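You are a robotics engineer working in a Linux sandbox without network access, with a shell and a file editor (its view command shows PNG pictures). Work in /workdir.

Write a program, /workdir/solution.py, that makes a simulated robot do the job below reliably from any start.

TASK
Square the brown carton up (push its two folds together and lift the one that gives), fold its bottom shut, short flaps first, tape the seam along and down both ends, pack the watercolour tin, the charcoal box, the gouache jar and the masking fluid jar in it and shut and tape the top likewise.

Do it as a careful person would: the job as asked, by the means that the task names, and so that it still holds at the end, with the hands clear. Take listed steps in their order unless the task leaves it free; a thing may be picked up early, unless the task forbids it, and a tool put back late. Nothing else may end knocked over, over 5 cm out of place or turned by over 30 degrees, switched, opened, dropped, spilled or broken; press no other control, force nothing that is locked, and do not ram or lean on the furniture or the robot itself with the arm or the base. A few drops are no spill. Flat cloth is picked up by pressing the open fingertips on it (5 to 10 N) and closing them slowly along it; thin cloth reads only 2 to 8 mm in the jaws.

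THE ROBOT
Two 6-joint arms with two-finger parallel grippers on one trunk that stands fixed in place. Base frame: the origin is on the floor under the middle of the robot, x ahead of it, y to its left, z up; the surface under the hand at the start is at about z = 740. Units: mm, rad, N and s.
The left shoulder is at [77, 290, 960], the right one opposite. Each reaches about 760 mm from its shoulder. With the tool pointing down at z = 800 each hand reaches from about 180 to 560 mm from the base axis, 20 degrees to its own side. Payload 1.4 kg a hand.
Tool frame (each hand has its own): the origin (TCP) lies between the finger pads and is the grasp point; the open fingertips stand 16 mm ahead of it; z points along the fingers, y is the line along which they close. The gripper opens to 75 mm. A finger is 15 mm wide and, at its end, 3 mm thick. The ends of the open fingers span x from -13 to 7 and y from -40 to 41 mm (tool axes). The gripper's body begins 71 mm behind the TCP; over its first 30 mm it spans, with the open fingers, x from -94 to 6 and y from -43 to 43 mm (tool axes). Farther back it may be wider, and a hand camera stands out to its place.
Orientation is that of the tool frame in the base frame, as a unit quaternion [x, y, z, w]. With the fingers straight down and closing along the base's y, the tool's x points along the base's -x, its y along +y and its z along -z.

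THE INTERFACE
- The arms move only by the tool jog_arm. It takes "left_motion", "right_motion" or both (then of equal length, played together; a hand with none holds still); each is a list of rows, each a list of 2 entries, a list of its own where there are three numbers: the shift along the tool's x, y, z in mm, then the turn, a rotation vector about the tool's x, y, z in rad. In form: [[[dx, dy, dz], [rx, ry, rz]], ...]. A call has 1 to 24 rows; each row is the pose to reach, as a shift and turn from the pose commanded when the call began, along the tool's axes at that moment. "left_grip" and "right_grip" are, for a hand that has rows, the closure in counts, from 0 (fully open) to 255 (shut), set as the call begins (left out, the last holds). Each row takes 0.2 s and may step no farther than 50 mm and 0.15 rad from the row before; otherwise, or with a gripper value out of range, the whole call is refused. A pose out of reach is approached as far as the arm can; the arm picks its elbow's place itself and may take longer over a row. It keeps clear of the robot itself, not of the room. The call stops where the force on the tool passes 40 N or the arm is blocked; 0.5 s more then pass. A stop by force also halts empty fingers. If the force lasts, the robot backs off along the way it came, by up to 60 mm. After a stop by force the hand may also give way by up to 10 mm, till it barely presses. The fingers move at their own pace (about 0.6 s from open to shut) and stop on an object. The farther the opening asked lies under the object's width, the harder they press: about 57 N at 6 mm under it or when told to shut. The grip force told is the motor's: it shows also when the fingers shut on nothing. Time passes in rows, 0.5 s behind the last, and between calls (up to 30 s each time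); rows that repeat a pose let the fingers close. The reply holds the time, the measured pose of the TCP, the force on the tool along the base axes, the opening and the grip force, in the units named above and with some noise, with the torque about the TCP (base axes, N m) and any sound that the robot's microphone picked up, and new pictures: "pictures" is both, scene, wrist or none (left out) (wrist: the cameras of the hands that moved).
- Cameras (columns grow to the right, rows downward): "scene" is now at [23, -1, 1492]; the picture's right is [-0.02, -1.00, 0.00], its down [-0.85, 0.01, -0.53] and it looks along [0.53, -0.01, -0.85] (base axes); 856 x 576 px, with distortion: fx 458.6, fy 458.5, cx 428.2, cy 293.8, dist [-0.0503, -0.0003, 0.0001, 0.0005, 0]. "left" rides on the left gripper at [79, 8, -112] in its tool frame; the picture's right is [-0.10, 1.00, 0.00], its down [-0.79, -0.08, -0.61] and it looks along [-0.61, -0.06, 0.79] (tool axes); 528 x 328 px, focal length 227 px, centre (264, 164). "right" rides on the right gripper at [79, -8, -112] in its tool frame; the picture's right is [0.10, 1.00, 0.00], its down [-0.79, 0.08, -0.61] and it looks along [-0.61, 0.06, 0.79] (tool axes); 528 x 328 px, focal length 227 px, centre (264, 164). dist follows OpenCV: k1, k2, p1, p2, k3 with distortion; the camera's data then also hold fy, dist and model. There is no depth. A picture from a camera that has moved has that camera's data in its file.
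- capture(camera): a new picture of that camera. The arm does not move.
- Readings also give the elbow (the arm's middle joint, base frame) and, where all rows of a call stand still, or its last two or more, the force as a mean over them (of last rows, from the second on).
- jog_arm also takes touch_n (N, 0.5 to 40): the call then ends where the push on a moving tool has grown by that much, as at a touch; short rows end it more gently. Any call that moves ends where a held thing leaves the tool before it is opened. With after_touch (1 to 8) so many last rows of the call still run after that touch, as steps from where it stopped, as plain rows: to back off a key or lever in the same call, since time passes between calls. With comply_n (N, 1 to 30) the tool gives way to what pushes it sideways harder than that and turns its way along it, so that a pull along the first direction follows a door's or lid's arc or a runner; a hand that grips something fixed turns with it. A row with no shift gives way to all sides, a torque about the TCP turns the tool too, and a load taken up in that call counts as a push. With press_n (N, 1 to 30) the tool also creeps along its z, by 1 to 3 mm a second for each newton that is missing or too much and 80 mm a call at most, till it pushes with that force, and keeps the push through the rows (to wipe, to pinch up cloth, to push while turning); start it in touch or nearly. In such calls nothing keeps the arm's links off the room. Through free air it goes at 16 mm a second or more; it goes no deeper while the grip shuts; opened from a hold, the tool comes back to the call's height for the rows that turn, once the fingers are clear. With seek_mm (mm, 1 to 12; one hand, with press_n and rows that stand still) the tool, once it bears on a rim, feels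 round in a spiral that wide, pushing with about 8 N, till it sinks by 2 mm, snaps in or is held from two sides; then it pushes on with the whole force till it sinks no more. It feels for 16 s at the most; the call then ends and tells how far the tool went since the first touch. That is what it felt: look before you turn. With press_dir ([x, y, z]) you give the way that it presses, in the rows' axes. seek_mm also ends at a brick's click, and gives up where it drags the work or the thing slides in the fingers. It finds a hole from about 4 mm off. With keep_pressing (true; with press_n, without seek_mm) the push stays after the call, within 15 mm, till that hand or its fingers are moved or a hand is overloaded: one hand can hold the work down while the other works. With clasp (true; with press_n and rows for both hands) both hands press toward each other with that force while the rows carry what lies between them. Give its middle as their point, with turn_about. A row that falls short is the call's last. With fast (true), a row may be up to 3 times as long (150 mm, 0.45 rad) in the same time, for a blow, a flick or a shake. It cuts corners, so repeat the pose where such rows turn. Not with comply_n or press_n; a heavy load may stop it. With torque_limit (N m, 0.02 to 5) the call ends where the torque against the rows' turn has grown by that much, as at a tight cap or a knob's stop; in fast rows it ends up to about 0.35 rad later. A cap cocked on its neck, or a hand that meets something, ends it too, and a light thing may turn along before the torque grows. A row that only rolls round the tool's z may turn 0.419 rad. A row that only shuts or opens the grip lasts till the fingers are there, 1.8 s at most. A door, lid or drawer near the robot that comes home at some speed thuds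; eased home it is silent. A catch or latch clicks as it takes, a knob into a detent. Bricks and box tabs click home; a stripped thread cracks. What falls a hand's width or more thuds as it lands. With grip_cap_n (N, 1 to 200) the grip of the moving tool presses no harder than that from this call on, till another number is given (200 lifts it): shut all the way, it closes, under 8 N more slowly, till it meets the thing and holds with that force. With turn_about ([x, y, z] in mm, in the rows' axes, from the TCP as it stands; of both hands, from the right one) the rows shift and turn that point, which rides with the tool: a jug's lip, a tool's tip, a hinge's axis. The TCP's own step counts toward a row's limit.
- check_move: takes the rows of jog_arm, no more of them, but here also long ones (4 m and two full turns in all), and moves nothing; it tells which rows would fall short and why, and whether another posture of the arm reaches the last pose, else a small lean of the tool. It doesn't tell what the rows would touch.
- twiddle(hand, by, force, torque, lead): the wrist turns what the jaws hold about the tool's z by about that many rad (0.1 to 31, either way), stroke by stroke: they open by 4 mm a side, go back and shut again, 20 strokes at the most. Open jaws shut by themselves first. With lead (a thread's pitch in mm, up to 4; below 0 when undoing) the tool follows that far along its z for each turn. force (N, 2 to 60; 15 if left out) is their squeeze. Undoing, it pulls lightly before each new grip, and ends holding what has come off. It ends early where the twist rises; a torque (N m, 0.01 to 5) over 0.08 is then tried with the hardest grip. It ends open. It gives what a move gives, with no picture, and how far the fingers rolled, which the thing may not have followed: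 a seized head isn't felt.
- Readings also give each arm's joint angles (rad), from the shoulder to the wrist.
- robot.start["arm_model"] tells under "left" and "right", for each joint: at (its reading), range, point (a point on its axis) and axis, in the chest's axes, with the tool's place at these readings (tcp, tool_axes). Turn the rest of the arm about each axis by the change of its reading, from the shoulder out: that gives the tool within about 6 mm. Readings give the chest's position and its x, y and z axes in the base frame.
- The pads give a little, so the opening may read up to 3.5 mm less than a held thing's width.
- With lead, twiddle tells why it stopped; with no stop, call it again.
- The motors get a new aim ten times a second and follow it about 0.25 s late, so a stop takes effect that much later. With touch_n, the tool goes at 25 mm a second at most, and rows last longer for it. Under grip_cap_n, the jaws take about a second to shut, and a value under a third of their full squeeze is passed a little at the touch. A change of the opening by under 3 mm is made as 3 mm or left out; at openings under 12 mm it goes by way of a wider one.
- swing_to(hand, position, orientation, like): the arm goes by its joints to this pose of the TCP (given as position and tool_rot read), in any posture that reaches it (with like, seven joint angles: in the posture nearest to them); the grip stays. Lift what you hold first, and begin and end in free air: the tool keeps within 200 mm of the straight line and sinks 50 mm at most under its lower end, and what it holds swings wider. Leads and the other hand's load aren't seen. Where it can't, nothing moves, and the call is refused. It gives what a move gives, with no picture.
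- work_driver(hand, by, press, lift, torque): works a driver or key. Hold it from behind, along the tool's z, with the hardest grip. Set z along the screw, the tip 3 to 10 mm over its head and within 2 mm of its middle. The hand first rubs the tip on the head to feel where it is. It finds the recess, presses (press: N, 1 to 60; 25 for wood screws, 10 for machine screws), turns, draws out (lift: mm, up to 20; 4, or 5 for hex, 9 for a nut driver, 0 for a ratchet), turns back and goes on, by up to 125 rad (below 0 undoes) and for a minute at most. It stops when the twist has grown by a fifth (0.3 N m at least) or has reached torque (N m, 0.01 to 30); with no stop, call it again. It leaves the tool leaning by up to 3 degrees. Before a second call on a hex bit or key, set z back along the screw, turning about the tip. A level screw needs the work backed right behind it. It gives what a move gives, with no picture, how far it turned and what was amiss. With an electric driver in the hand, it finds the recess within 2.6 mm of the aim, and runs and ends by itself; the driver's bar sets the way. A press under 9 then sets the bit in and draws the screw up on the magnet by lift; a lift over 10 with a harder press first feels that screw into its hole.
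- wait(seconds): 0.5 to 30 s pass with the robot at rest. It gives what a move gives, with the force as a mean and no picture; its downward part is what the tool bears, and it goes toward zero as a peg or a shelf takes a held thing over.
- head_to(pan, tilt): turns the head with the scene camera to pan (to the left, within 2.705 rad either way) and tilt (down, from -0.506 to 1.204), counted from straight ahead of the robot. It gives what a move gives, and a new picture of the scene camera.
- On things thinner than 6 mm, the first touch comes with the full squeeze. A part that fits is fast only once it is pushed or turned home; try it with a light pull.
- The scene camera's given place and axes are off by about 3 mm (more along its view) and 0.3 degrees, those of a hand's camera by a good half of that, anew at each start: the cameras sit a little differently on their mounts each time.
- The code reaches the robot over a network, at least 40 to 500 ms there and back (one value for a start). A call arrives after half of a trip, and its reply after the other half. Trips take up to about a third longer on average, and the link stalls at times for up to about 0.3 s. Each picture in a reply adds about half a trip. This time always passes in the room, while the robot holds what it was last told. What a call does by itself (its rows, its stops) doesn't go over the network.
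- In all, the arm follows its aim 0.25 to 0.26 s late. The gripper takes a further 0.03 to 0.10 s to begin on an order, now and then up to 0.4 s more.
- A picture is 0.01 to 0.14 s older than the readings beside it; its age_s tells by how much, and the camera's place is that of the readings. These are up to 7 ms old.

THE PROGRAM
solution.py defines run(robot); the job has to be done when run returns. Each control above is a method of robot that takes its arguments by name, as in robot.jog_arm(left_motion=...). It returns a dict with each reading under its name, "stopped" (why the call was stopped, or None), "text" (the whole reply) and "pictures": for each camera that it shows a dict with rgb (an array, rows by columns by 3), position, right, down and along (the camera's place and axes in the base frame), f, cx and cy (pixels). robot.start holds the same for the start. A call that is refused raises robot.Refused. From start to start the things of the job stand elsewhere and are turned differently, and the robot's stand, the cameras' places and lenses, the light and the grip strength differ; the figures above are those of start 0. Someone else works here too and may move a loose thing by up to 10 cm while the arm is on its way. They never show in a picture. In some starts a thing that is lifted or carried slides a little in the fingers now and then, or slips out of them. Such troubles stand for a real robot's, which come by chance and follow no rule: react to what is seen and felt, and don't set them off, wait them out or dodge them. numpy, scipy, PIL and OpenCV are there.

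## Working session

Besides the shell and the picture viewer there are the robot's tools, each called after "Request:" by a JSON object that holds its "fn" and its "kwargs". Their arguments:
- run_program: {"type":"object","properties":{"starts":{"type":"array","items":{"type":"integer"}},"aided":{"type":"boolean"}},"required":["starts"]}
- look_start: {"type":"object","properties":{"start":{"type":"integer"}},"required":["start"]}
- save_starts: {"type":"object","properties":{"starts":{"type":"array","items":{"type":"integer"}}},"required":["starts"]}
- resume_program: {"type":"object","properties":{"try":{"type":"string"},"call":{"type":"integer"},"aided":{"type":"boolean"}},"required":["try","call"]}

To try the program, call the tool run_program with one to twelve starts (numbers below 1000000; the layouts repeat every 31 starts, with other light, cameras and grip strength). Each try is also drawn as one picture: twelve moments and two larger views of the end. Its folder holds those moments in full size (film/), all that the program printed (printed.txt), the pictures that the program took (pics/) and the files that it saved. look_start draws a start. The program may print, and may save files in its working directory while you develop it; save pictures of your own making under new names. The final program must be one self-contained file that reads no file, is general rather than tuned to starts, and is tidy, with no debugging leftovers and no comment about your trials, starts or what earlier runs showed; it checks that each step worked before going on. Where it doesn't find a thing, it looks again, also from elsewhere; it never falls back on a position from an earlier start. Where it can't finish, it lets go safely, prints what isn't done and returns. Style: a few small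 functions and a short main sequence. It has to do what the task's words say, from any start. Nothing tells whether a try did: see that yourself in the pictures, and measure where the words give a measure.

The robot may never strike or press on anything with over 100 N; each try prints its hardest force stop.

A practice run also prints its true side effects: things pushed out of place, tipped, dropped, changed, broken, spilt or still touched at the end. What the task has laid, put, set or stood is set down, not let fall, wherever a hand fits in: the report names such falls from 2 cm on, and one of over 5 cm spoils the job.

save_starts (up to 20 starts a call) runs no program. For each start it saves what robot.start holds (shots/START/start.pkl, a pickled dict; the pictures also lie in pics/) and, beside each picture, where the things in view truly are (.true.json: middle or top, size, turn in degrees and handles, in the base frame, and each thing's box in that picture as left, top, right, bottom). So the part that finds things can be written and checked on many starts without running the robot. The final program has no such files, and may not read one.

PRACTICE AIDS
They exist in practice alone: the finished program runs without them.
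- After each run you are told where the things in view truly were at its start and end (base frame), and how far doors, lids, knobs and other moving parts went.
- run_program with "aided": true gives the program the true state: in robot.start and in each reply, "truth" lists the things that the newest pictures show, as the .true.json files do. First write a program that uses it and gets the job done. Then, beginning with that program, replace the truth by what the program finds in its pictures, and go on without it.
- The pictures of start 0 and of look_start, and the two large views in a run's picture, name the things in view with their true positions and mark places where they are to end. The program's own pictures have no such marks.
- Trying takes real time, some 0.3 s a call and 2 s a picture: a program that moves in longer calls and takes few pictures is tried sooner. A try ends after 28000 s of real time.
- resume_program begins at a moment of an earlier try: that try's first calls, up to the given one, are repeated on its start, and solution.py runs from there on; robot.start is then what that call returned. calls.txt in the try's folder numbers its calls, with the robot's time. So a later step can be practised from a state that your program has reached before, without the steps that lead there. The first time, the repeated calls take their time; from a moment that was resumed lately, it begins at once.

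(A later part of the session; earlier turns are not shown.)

Request:
{"fn": "run_program", "kwargs": {"starts": [0,3,8,11,19,22,12,27], "aided": true}}

```text
start 0: the program ran to its end; ended at 1243 s after 816 calls; force stops 0; side effects: none; picture: runs/074_start0/film.png
truly, at the start (base frame, mm): watercolour tin middle [321.0, 81.0, 751.0], turned -179.0 degrees; brown carton inside top [519.0, -84.0, 813.0], turned -174.0 degrees; charcoal box middle [435.0, 134.0, 753.0], turned 112.0 degrees; gouache jar middle [561.0, 47.0, 761.0], turned -111.0 degrees; masking fluid jar middle [572.0, 207.0, 761.0], turned 158.0 degrees; brown carton right wall middle [354.0, -147.0, 744.0], turned to 2.0 degrees (shut 90.0, open 0.0); brown carton right bottom flap middle [346.0, -65.0, 744.0], turned to -0.0 degrees (shut 90.0, open 0.0); brown carton back wall middle [384.0, -144.0, 751.0], turned to 178.0 degrees (shut 90.0, open 0.0); brown carton back bottom flap middle [375.0, -58.0, 751.0], turned to 0.0 degrees (shut 90.0, open 0.0); brown carton right top flap middle [363.0, -229.0, 744.0], turned to -0.0 degrees (shut 90.0, open 0.0); brown carton back top flap middle [394.0, -229.0, 751.0], turned to 0.0 degrees (shut 90.0, open 0.0); brown carton front bottom flap middle [514.0, -43.0, 742.0], turned to 0.0 degrees (shut 90.0, open 0.0); brown carton left wall middle [553.0, -125.0, 748.0], turned to 2.0 degrees (shut 90.0, open 0.0); brown carton left bottom flap middle [544.0, -43.0, 748.0], turned to 0.0 degrees (shut 90.0, open 0.0); brown carton front top flap middle [533.0, -214.0, 742.0], turned to 0.0 degrees (shut 90.0, open 0.0); brown carton left top flap middle [562.0, -207.0, 748.0], turned to 0.0 degrees (shut 90.0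, open 0.0)
truly, at the end (base frame, mm): gouache jar middle [440.0, -87.0, 790.0], turned 66.0 degrees; masking fluid jar middle [403.0, -134.0, 794.0], turned -26.0 degrees; frame side middle [372.0, -754.0, 827.0], turned -90.0 degrees; frame side middle [372.0, -821.0, 827.0], turned 90.0 degrees; wooden holder middle [372.0, -788.0, 753.0], turned -90.0 degrees; red tape gun middle [467.0, -520.0, 769.0], turned 9.0 degrees; glazing sheet middle [525.0, -780.0, 808.0], turned -90.0 degrees
truly, parts that move: brown carton right wall turns from 90 (shut) to 0 (open) degrees: 2 at the start, 2 to 135 on the way, 87.2 at the end; brown carton right bottom flap turns from 90 (shut) to 0 (open) degrees: -0 at the start, -0.1 to 163.3 on the way, 89.7 at the end; brown carton back wall turns from 90 (shut) to 0 (open) degrees: 178 at the start, 45 to 178 on the way, 92.8 at the end; brown carton back bottom flap turns from 90 (shut) to 0 (open) degrees: 0 at the start, 0 to 90.4 on the way, 90 at the end; brown carton right top flap turns from 90 (shut) to 0 (open) degrees: -0 at the start, -111.7 to 165.9 on the way, 93.7 at the end; brown carton back top flap turns from 90 (shut) to 0 (open) degrees: 0 at the start, -1.3 to 90.4 on the way, 90 at the end; brown carton front bottom flap turns from 90 (shut) to 0 (open) degrees: 0 at the start, 0 to 90.3 on the way, 90 at the end; brown carton left wall turns from 90 (shut) to 0 (open) degrees: 2 at the start, 2 to 135 on the way, 87.2 at the end
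DONE cpu 60

start 3: the program ran to its end; ended at 524 s after 305 calls; force stops 0; side effects: none; picture: runs/074_start3/film.png
truly, at the start (base frame, mm): brown carton middle [334.0, -238.0, 742.0], turned -86.0 degrees; watercolour tin middle [335.0, -62.0, 751.0], turned -63.0 degrees; brown carton inside top [290.0, -241.0, 813.0], turned -86.0 degrees; charcoal box middle [326.0, 83.0, 753.0], turned 130.0 degrees; gouache jar middle [553.0, 99.0, 761.0], turned 163.0 degrees; masking fluid jar middle [517.0, -80.0, 761.0], turned -9.0 degrees; brown carton left bottom flap middle [250.0, -214.0, 748.0], turned to 0.0 degrees (shut 90.0, open 0.0); brown carton front bottom flap middle [248.0, -244.0, 742.0], turned to 0.0 degrees (shut 90.0, open 0.0); brown carton left wall middle [332.0, -208.0, 748.0], turned to 2.0 degrees (shut 90.0, open 0.0); brown carton back bottom flap middle [258.0, -384.0, 751.0], turned to 0.0 degrees (shut 90.0, open 0.0); brown carton back wall middle [344.0, -378.0, 751.0], turned to 178.0 degrees (shut 90.0, open 0.0); brown carton left top flap middle [414.0, -203.0, 748.0], turned to 0.0 degrees (shut 90.0, open 0.0); brown carton front top flap middle [420.0, -233.0, 742.0], turned to 0.0 degrees (shut 90.0, open 0.0); brown carton back top flap middle [430.0, -372.0, 751.0], turned to 0.0 degrees (shut 90.0, open 0.0); carton leaflet middle [686.0, -213.0, 873.0], turned -96.0 degrees
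truly, at the end (base frame, mm): brown carton inside top [405.0, -126.0, 906.0], turned -31.0 degrees; red tape gun middle [408.0, -508.0, 769.0], turned 50.0 degrees; frame side middle [372.0, -854.0, 827.0], turned -90.0 degrees; frame side middle [372.0, -921.0, 827.0], turned 90.0 degrees; wooden holder middle [372.0, -888.0, 753.0], turned -90.0 degrees
truly, parts that move: brown carton left bottom flap turns from 90 (shut) to 0 (open) degrees: 0 at the start, 0 to 163.2 on the way, 90.2 at the end; brown carton front bottom flap turns from 90 (shut) to 0 (open) degrees: 0 at the start, 0 to 90.4 on the way, 90.3 at the end; brown carton left wall turns from 90 (shut) to 0 (open) degrees: 2 at the start, 2 to 135 on the way, 87.3 at the end; brown carton back bottom flap turns from 90 (shut) to 0 (open) degrees: 0 at the start, 0 to 90.4 on the way, 90.3 at the end; brown carton back wall turns from 90 (shut) to 0 (open) degrees: 178 at the start, 45 to 178 on the way, 92.7 at the end; brown carton left top flap turns from 90 (shut) to 0 (open) degrees: 0 at the start, 0 to 0.8 on the way, 0.7 at the end; brown carton front top flap turns from 90 (shut) to 0 (open) degrees: 0 at the start, -1.3 to 4 on the way, 2.5 at the end; brown carton back top flap turns from 90 (shut) to 0 (open) degrees: 0 at the start, -0.8 to 6.5 on the way, 0.6 at the end
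ERR Trouble("the left hand can't reach [271. -55. 945.]") ['experiment:1881', 'job:1853', 'attempt:1689', 'swivel:1332', 'carry:1284', 'approach:845', 'travel:428'] cpu 27

start 8: the program ran to its end; ended at 875 s after 455 calls; force stops 0; side effects: none; picture: runs/074_start8/film.png
truly, at the start (base frame, mm): watercolour tin middle [426.0, -52.0, 751.0], turned -84.0 degrees; brown carton inside top [552.0, -171.0, 813.0], turned -152.0 degrees; charcoal box middle [491.0, 69.0, 753.0], turned -146.0 degrees; gouache jar middle [673.0, -51.0, 761.0], turned -110.0 degrees; masking fluid jar middle [639.0, 26.0, 761.0], turned 14.0 degrees; brown carton back bottom flap middle [409.0, -200.0, 751.0], turned to 0.0 degrees (shut 90.0, open 0.0); brown carton back wall middle [450.0, -276.0, 751.0], turned to 178.0 degrees (shut 90.0, open 0.0); brown carton back top flap middle [490.0, -352.0, 751.0], turned to 0.0 degrees (shut 90.0, open 0.0); brown carton front bottom flap middle [533.0, -134.0, 742.0], turned to 0.0 degrees (shut 90.0, open 0.0); brown carton left bottom flap middle [561.0, -123.0, 748.0], turned to 0.0 degrees (shut 90.0, open 0.0); brown carton left wall middle [600.0, -196.0, 748.0], turned to 2.0 degrees (shut 90.0, open 0.0); brown carton left top flap middle [639.0, -269.0, 748.0], turned to 0.0 degrees (shut 90.0, open 0.0)
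truly, at the end (base frame, mm): watercolour tin middle [657.0, 105.0, 751.0], turned -82.0 degrees; masking fluid jar middle [639.0, 26.0, 761.0], turned 14.0 degrees; red tape gun middle [453.0, -512.0, 769.0], turned 49.0 degrees; frame side middle [472.0, -854.0, 827.0], turned -90.0 degrees
truly, parts that move: brown carton back bottom flap turns from 90 (shut) to 0 (open) degrees: 0 at the start, 0 to 90.4 on the way, 89.9 at the end; brown carton back wall turns from 90 (shut) to 0 (open) degrees: 178 at the start, 45 to 178 on the way, 92.7 at the end; brown carton back top flap turns from 90 (shut) to 0 (open) degrees: 0 at the start, -0.7 to 1.7 on the way, -0.7 at the end; brown carton front bottom flap turns from 90 (shut) to 0 (open) degrees: 0 at the start, -0.8 to 90.4 on the way, 90.1 at the end; brown carton left bottom flap turns from 90 (shut) to 0 (open) degrees: 0 at the start, 0 to 165 on the way, 89.8 at the end; brown carton left wall turns from 90 (shut) to 0 (open) degrees: 2 at the start, 2 to 135 on the way, 87.3 at the end; brown carton left top flap turns from 90 (shut) to 0 (open) degrees: 0 at the start, -113.8 to 0.8 on the way, -58.1 at the end; brown carton right bottom flap turns from 90 (shut) to 0 (open) degrees: -0 at the start, -0 to 161.9 on the way, 89.8 at the end
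ERR Trouble("the left hand can't reach [679. 112. 776.]") ['experiment:1881', 'job:1853', 'attempt:1689', 'pack:1642', 'approach:842', 'choose:1631', 'move_thing:1085', 'pick:1036', 'move:409', 'aim:2 cpu 42

start 11: the program ran to its end; ended at 1307 s after 811 calls; force stops 1, the hardest at 40 N; side effects: kit carton right is still touched; kit carton left is still touched; picture: runs/074_start11/film.png
truly, at the start (base frame, mm): brown carton middle [475.0, -89.0, 742.0], turned -92.0 degrees; watercolour tin middle [730.0, 126.0, 751.0], turned 151.0 degrees; brown carton inside top [430.0, -87.0, 813.0], turned -92.0 degrees; charcoal box middle [436.0, 66.0, 753.0], turned -84.0 degrees; gouache jar middle [687.0, -66.0, 761.0], turned 105.0 degrees; masking fluid jar middle [565.0, 178.0, 761.0], turned -84.0 degrees; brown carton back bottom flap middle [384.0, -226.0, 751.0], turned to 0.0 degrees (shut 90.0, open 0.0); brown carton back wall middle [470.0, -229.0, 751.0], turned to 178.0 degrees (shut 90.0, open 0.0); brown carton front bottom flap middle [389.0, -86.0, 742.0], turned to 0.0 degrees (shut 90.0, open 0.0); brown carton left bottom flap middle [393.0, -56.0, 748.0], turned to 0.0 degrees (shut 90.0, open 0.0); brown carton left wall middle [476.0, -59.0, 748.0], turned to 2.0 degrees (shut 90.0, open 0.0); brown carton back top flap middle [556.0, -231.0, 751.0], turned to 0.0 degrees (shut 90.0, open 0.0); brown carton front top flap middle [561.0, -92.0, 742.0], turned to 0.0 degrees (shut 90.0, open 0.0); brown carton left top flap middle [558.0, -61.0, 748.0], turned to 0.0 degrees (shut 90.0, open 0.0); red tape gun middle [553.0, -535.0, 769.0], turned 26.0 degrees
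truly, at the end (base frame, mm): brown carton middle [472.0, -68.0, 792.0], turned -54.0 degrees; gouache jar middle [441.0, -97.0, 790.0], turned -129.0 degrees; brown carton right wall middle [477.0, -195.0, 792.0], turned to 87.2 degrees (shut 90.0, open 0.0); brown carton left wall middle [356.0, -31.0, 792.0], turned to 87.2 degrees (shut 90.0, open 0.0); brown carton right top flap middle [455.0, -167.0, 834.0], turned to 98.2 degrees (shut 90.0, open 0.0); brown carton left top flap middle [378.0, -58.0, 836.0], turned to 95.2 degrees (shut 90.0, open 0.0); brown carton right bottom flap middle [454.0, -167.0, 746.0], turned to 89.7 degrees (shut 90.0, open 0.0); brown carton back wall middle [360.0, -158.0, 793.0], turned to 92.8 degrees (shut 90.0, open 0.0); brown carton back top flap middle [382.0, -142.0, 867.0], turned to 48.1 degrees (shut 90.0, open 0.0); brown carton front top flap middle [451.0, -83.0, 867.0], turned to 49.0 degrees (shut 90.0, open 0.0); brown carton back bottom flap middle [389.0, -137.0, 742.0], turned to 89.9 degrees (shut 90.0, open 0.0); red tape gun middle [555.0, -536.0, 769.0], turned 25.0 degrees; carton leaflet middle [880.0, -252.0, 873.0], turned -84.0 degrees
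truly, parts that move: brown carton back bottom flap turns from 90 (shut) to 0 (open) degrees: 0 at the start, -5.2 to 90.4 on the way, 89.9 at the end; brown carton back wall turns from 90 (shut) to 0 (open) degrees: 178 at the start, 45 to 178 on the way, 92.8 at the end; brown carton front bottom flap turns from 90 (shut) to 0 (open) degrees: 0 at the start, -4 to 90.4 on the way, 90 at the end; brown carton left bottom flap turns from 90 (shut) to 0 (open) degrees: 0 at the start, 0 to 164.7 on the way, 89.7 at the end; brown carton left wall turns from 90 (shut) to 0 (open) degrees: 2 at the start, 2 to 135 on the way, 87.2 at the end; brown carton back top flap turns from 90 (shut) to 0 (open) degrees: 0 at the start, -1.3 to 90.6 on the way, 48.1 at the end; brown carton front top flap turns from 90 (shut) to 0 (open) degrees: 0 at the start, -4.1 to 90.5 on the way, 49 at the end; brown carton left top flap turns from 90 (shut) to 0 (open) degrees: 0 at the start, -113.4 to 163.6 on the way, 95.2 at the end
ERR Trouble('a move ended early: stopped in row 2 (left hand): the arm was blocked (hand on something outside); the commanded pose is now the measured one') ['experiment:1881', 'job:1853', 'attempt:16 cpu 66

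start 19: the program ran to its end; ended at 658 s after 365 calls; force stops 0; side effects: none; picture: runs/074_start19/film.png
truly, at the start (base frame, mm): watercolour tin middle [357.0, 89.0, 751.0], turned 148.0 degrees; brown carton inside top [434.0, -102.0, 813.0], turned -86.0 degrees; charcoal box middle [297.0, 224.0, 753.0], turned -111.0 degrees; gouache jar middle [463.0, 161.0, 761.0], turned -18.0 degrees; masking fluid jar middle [540.0, 230.0, 761.0], turned 96.0 degrees; brown carton front bottom flap middle [392.0, -105.0, 742.0], turned to 0.0 degrees (shut 90.0, open 0.0); brown carton left bottom flap middle [394.0, -75.0, 748.0], turned to 0.0 degrees (shut 90.0, open 0.0); brown carton back bottom flap middle [403.0, -244.0, 751.0], turned to 0.0 degrees (shut 90.0, open 0.0); brown carton left wall middle [476.0, -68.0, 748.0], turned to 2.0 degrees (shut 90.0, open 0.0); brown carton back wall middle [489.0, -238.0, 751.0], turned to 178.0 degrees (shut 90.0, open 0.0); brown carton left top flap middle [558.0, -62.0, 748.0], turned to 0.0 degrees (shut 90.0, open 0.0); brown carton front top flap middle [564.0, -92.0, 742.0], turned to 0.0 degrees (shut 90.0, open 0.0); brown carton back top flap middle [575.0, -231.0, 751.0], turned to 0.0 degrees (shut 90.0, open 0.0); red tape gun middle [408.0, -454.0, 769.0], turned 0.0 degrees; carton leaflet middle [738.0, -195.0, 873.0], turned -80.0 degrees
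truly, at the end (base frame, mm): brown carton middle [514.0, 66.0, 885.0], turned -53.0 degrees; watercolour tin middle [263.0, 152.0, 751.0], turned 113.0 degrees; charcoal box middle [297.0, 224.0, 753.0], turned -111.0 degrees; masking fluid jar middle [548.0, 265.0, 761.0], turned 92.0 degrees; frame side middle [322.0, -704.0, 827.0], turned -90.0 degrees; frame side middle [322.0, -771.0, 827.0], turned 90.0 degrees; wooden holder middle [322.0, -737.0, 753.0], turned -90.0 degrees; glazing sheet middle [475.0, -730.0, 808.0], turned -90.0 degrees; red tape gun middle [440.0, -450.0, 769.0], turned 49.0 degrees; small picture middle [535.0, -730.0, 808.0], turned -90.0 degrees; slotted stand middle [507.0, -730.0, 754.0], turned -90.0 degrees
truly, parts that move: brown carton front bottom flap turns from 90 (shut) to 0 (open) degrees: 0 at the start, 0 to 90.4 on the way, 89.9 at the end; brown carton left bottom flap turns from 90 (shut) to 0 (open) degrees: 0 at the start, 0 to 163.9 on the way, 91 at the end; brown carton back bottom flap turns from 90 (shut) to 0 (open) degrees: 0 at the start, 0 to 90.4 on the way, 90.3 at the end; brown carton left wall turns from 90 (shut) to 0 (open) degrees: 2 at the start, 2 to 135 on the way, 87.2 at the end; brown carton back wall turns from 90 (shut) to 0 (open) degrees: 178 at the start, 45 to 178 on the way, 92.8 at the end; brown carton left top flap turns from 90 (shut) to 0 (open) degrees: 0 at the start, 0 to 1.7 on the way, 1.1 at the end; brown carton front top flap turns from 90 (shut) to 0 (open) degrees: 0 at the start, -1.1 to 4.1 on the way, -0.5 at the end; brown carton back top flap turns from 90 (shut) to 0 (open) degrees: 0 at the start, -1.3 to 1.5 on the way, 1.1 at the end
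ERR Trouble("the left hand can't reach [ 322. -100.  945.]") ['experiment:1881', 'job:1853', 'attempt:1689', 'tape_seam:1579', 'swivel:1332', 'carry:1284', 'approach:845', 'travel:428'] cpu 32

start 22: the program ran to its end; ended at 733 s after 401 calls; force stops 0; side effects: none; picture: runs/074_start22/film.png
truly, at the start (base frame, mm): watercolour tin middle [430.0, -40.0, 751.0], turned 110.0 degrees; brown carton inside top [472.0, -252.0, 813.0], turned -99.0 degrees; charcoal box middle [424.0, 65.0, 753.0], turned 76.0 degrees; gouache jar middle [679.0, -34.0, 761.0], turned 64.0 degrees; masking fluid jar middle [593.0, -72.0, 761.0], turned 43.0 degrees; brown carton front bottom flap middle [431.0, -246.0, 742.0], turned to 0.0 degrees (shut 90.0, open 0.0); brown carton back bottom flap middle [410.0, -384.0, 751.0], turned to 0.0 degrees (shut 90.0, open 0.0); brown carton left bottom flap middle [439.0, -217.0, 748.0], turned to 0.0 degrees (shut 90.0, open 0.0); brown carton left wall middle [520.0, -229.0, 748.0], turned to 2.0 degrees (shut 90.0, open 0.0); brown carton back wall middle [495.0, -397.0, 751.0], turned to 178.0 degrees (shut 90.0, open 0.0); brown carton left top flap middle [602.0, -241.0, 748.0], turned to 0.0 degrees (shut 90.0, open 0.0); brown carton front top flap middle [601.0, -272.0, 742.0], turned to 0.0 degrees (shut 90.0, open 0.0); brown carton back top flap middle [581.0, -410.0, 751.0], turned to 0.0 degrees (shut 90.0, open 0.0)
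truly, at the end (base frame, mm): brown carton middle [506.0, -42.0, 899.0], turned -24.0 degrees; charcoal box middle [427.0, 110.0, 753.0], turned 100.0 degrees; gouache jar middle [549.0, 122.0, 761.0], turned 65.0 degrees; red tape gun middle [448.0, -506.0, 769.0], turned 48.0 degrees; frame side middle [472.0, -854.0, 827.0], turned -90.0 degrees
truly, parts that move: brown carton front bottom flap turns from 90 (shut) to 0 (open) degrees: 0 at the start, 0 to 90.4 on the way, 90.3 at the end; brown carton back bottom flap turns from 90 (shut) to 0 (open) degrees: 0 at the start, 0 to 90.4 on the way, 90.3 at the end; brown carton left bottom flap turns from 90 (shut) to 0 (open) degrees: 0 at the start, 0 to 164.5 on the way, 90.4 at the end; brown carton left wall turns from 90 (shut) to 0 (open) degrees: 2 at the start, 2 to 135 on the way, 87.2 at the end; brown carton back wall turns from 90 (shut) to 0 (open) degrees: 178 at the start, 45 to 178 on the way, 92.8 at the end; brown carton left top flap turns from 90 (shut) to 0 (open) degrees: 0 at the start, -2.2 to 1.2 on the way, -0.8 at the end; brown carton front top flap turns from 90 (shut) to 0 (open) degrees: 0 at the start, -3.2 to 1.4 on the way, 0.4 at the end; brown carton back top flap turns from 90 (shut) to 0 (open) degrees: 0 at the start, -0.2 to 2.9 on the way, 1.5 at the end
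ERR Trouble("the right hand can't reach [ 611. -155.  941.]") ['experiment:1881', 'job:1853', 'attempt:1689', 'tape_seam:1579', 'swivel:1332', 'carry:1284', 'approach:845', 'travel:428'] cpu 37

start 12: the program ran to its end; ended at 439 s after 237 calls; force stops 0; side effects: none; picture: runs/074_start12/film.png
truly, at the start (base frame, mm): brown carton middle [411.0, -171.0, 742.0], turned -92.0 degrees; watercolour tin middle [381.0, 26.0, 751.0], turned -131.0 degrees; brown carton inside top [367.0, -170.0, 813.0], turned -92.0 degrees; charcoal box middle [267.0, 147.0, 753.0], turned 56.0 degrees; gouache jar middle [531.0, 53.0, 761.0], turned -160.0 degrees; masking fluid jar middle [541.0, 134.0, 761.0], turned -109.0 degrees; brown carton left bottom flap middle [330.0, -138.0, 748.0], turned to 0.0 degrees (shut 90.0, open 0.0); brown carton front bottom flap middle [325.0, -168.0, 742.0], turned to 0.0 degrees (shut 90.0, open 0.0); brown carton left wall middle [412.0, -141.0, 748.0], turned to 2.0 degrees (shut 90.0, open 0.0); brown carton back bottom flap middle [321.0, -308.0, 751.0], turned to 0.0 degrees (shut 90.0, open 0.0); brown carton back wall middle [407.0, -311.0, 751.0], turned to 178.0 degrees (shut 90.0, open 0.0); brown carton left top flap middle [494.0, -143.0, 748.0], turned to 0.0 degrees (shut 90.0, open 0.0); brown carton front top flap middle [498.0, -173.0, 742.0], turned to 0.0 degrees (shut 90.0, open 0.0); brown carton back top flap middle [493.0, -313.0, 751.0], turned to 0.0 degrees (shut 90.0, open 0.0)
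truly, at the end (base frame, mm): brown carton middle [473.0, -18.0, 844.0], turned 0.0 degrees; watercolour tin middle [322.0, 50.0, 751.0], turned -84.0 degrees; charcoal box middle [267.0, 147.0, 753.0], turned 56.0 degrees; gouache jar middle [452.0, 172.0, 761.0], turned -160.0 degrees; frame side middle [322.0, -804.0, 827.0], turned -90.0 degrees; red tape gun middle [433.0, -561.0, 769.0], turned 19.0 degrees; frame side middle [322.0, -871.0, 827.0], turned 90.0 degrees; wooden holder middle [322.0, -837.0, 753.0], turned -90.0 degrees; glazing sheet middle [475.0, -830.0, 808.0], turned -90.0 degrees; small picture middle [535.0, -830.0, 808.0], turned -90.0 degrees
truly, parts that move: brown carton left bottom flap turns from 90 (shut) to 0 (open) degrees: 0 at the start, 0 to 163.9 on the way, 88.6 at the end; brown carton front bottom flap turns from 90 (shut) to 0 (open) degrees: 0 at the start, -1.5 to 59.5 on the way, 24.3 at the end; brown carton left wall turns from 90 (shut) to 0 (open) degrees: 2 at the start, 2 to 135 on the way, 87.8 at the end; brown carton back bottom flap turns from 90 (shut) to 0 (open) degrees: 0 at the start, -1.5 to 50.3 on the way, 17.1 at the end; brown carton back wall turns from 90 (shut) to 0 (open) degrees: 178 at the start, 45 to 178 on the way, 92.2 at the end; brown carton left top flap turns from 90 (shut) to 0 (open) degrees: 0 at the start, 0 to 1.9 on the way, 1.1 at the end; brown carton front top flap turns from 90 (shut) to 0 (open) degrees: 0 at the start, -1.9 to 5.2 on the way, 0.2 at the end; brown carton back top flap turns from 90 (shut) to 0 (open) degrees: 0 at the start, 0 to 1.8 on the way, 1.1 at the end
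solution.py:639: RuntimeWarning: invalid value encountered in divide
  score = cv2.matchTemplate(image, mask / np.abs(mask).sum(), cv2.TM_CCORR)
ERR Trouble("the carton can't be found") ['experiment:1881', 'job:1853', 'attempt:1689', 'fold_flaps:1450', 'judge:818', 'find:834'] cpu 33

start 27: the program ran to its end; ended at 661 s after 354 calls; force stops 0; side effects: none; picture: runs/074_start27/film.png
truly, at the start (base frame, mm): watercolour tin middle [401.0, 261.0, 751.0], turned 52.0 degrees; brown carton inside top [467.0, -21.0, 813.0], turned -99.0 degrees; charcoal box middle [662.0, 229.0, 753.0], turned -99.0 degrees; gouache jar middle [543.0, 241.0, 761.0], turned -160.0 degrees; masking fluid jar middle [499.0, 330.0, 761.0], turned 160.0 degrees; brown carton back bottom flap middle [405.0, -153.0, 751.0], turned to 0.0 degrees (shut 90.0, open 0.0); brown carton front bottom flap middle [426.0, -14.0, 742.0], turned to 0.0 degrees (shut 90.0, open 0.0); brown carton left bottom flap middle [434.0, 15.0, 748.0], turned to 0.0 degrees (shut 90.0, open 0.0); brown carton back wall middle [490.0, -166.0, 751.0], turned to 178.0 degrees (shut 90.0, open 0.0); brown carton left wall middle [516.0, 2.0, 748.0], turned to 2.0 degrees (shut 90.0, open 0.0); brown carton back top flap middle [576.0, -179.0, 751.0], turned to 0.0 degrees (shut 90.0, open 0.0); brown carton left top flap middle [597.0, -10.0, 748.0], turned to 0.0 degrees (shut 90.0, open 0.0); brown carton front top flap middle [597.0, -40.0, 742.0], turned to 0.0 degrees (shut 90.0, open 0.0)
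truly, at the end (base frame, mm): brown carton middle [412.0, -4.0, 885.0], turned -20.0 degrees; frame side middle [422.0, -654.0, 827.0], turned -90.0 degrees; frame side middle [422.0, -721.0, 827.0], turned 90.0 degrees; wooden holder middle [422.0, -687.0, 753.0], turned -90.0 degrees; red tape gun middle [450.0, -413.0, 769.0], turned 50.0 degrees; glazing sheet middle [575.0, -680.0, 808.0], turned -90.0 degrees
truly, parts that move: brown carton back bottom flap turns from 90 (shut) to 0 (open) degrees: 0 at the start, -0.9 to 90.4 on the way, 90.2 at the end; brown carton front bottom flap turns from 90 (shut) to 0 (open) degrees: 0 at the start, -0.7 to 90.4 on the way, 90.2 at the end; brown carton left bottom flap turns from 90 (shut) to 0 (open) degrees: 0 at the start, 0 to 163.9 on the way, 89.9 at the end; brown carton back wall turns from 90 (shut) to 0 (open) degrees: 178 at the start, 45 to 178 on the way, 92.8 at the end; brown carton left wall turns from 90 (shut) to 0 (open) degrees: 2 at the start, 2 to 135 on the way, 87.2 at the end; brown carton back top flap turns from 90 (shut) to 0 (open) degrees: 0 at the start, -1.3 to 8.4 on the way, 8.2 at the end; brown carton left top flap turns from 90 (shut) to 0 (open) degrees: 0 at the start, -0.5 to 1.9 on the way, 0.3 at the end; brown carton front top flap turns from 90 (shut) to 0 (open) degrees: 0 at the start, -1.6 to 2.8 on the way, 1.1 at the end
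ERR Trouble("the left hand can't reach [241.   6. 945.]") ['experiment:1881', 'job:1853', 'attempt:1689', 'tape_seam:1579', 'swivel:1332', 'carry:1284', 'approach:845', 'travel:428'] cpu 32
```

```bash
cd /workdir; wc -l src/*.py; ls x | head -100
```

```text
  148 src/a_math.py
  162 src/b_arm.py
  144 src/c_rig.py
  190 src/d_view.py
  124 src/e_things.py
  179 src/f_find.py
  198 src/g_items.py
  115 src/h_square.py
   99 src/i_turn.py
   93 src/j_flaps.py
  141 src/k_tape.py
   64 src/l_pack.py
   47 src/y_main.py
  152 src/z_dev.py
 1856 total
a.png
all.py
all2.py
cal.pkl
core.py
dry.py
dry2.py
dry3.py
dryall.sh
ed.py
f1.py
f2.py
lay.pkl
lay.py
lay2.py
lg.py
t1.py
t2.py
t3.py
t4.py
v1.py
v2.py
v3.py
x1.py
x2.py
x3.py
x4.py
```

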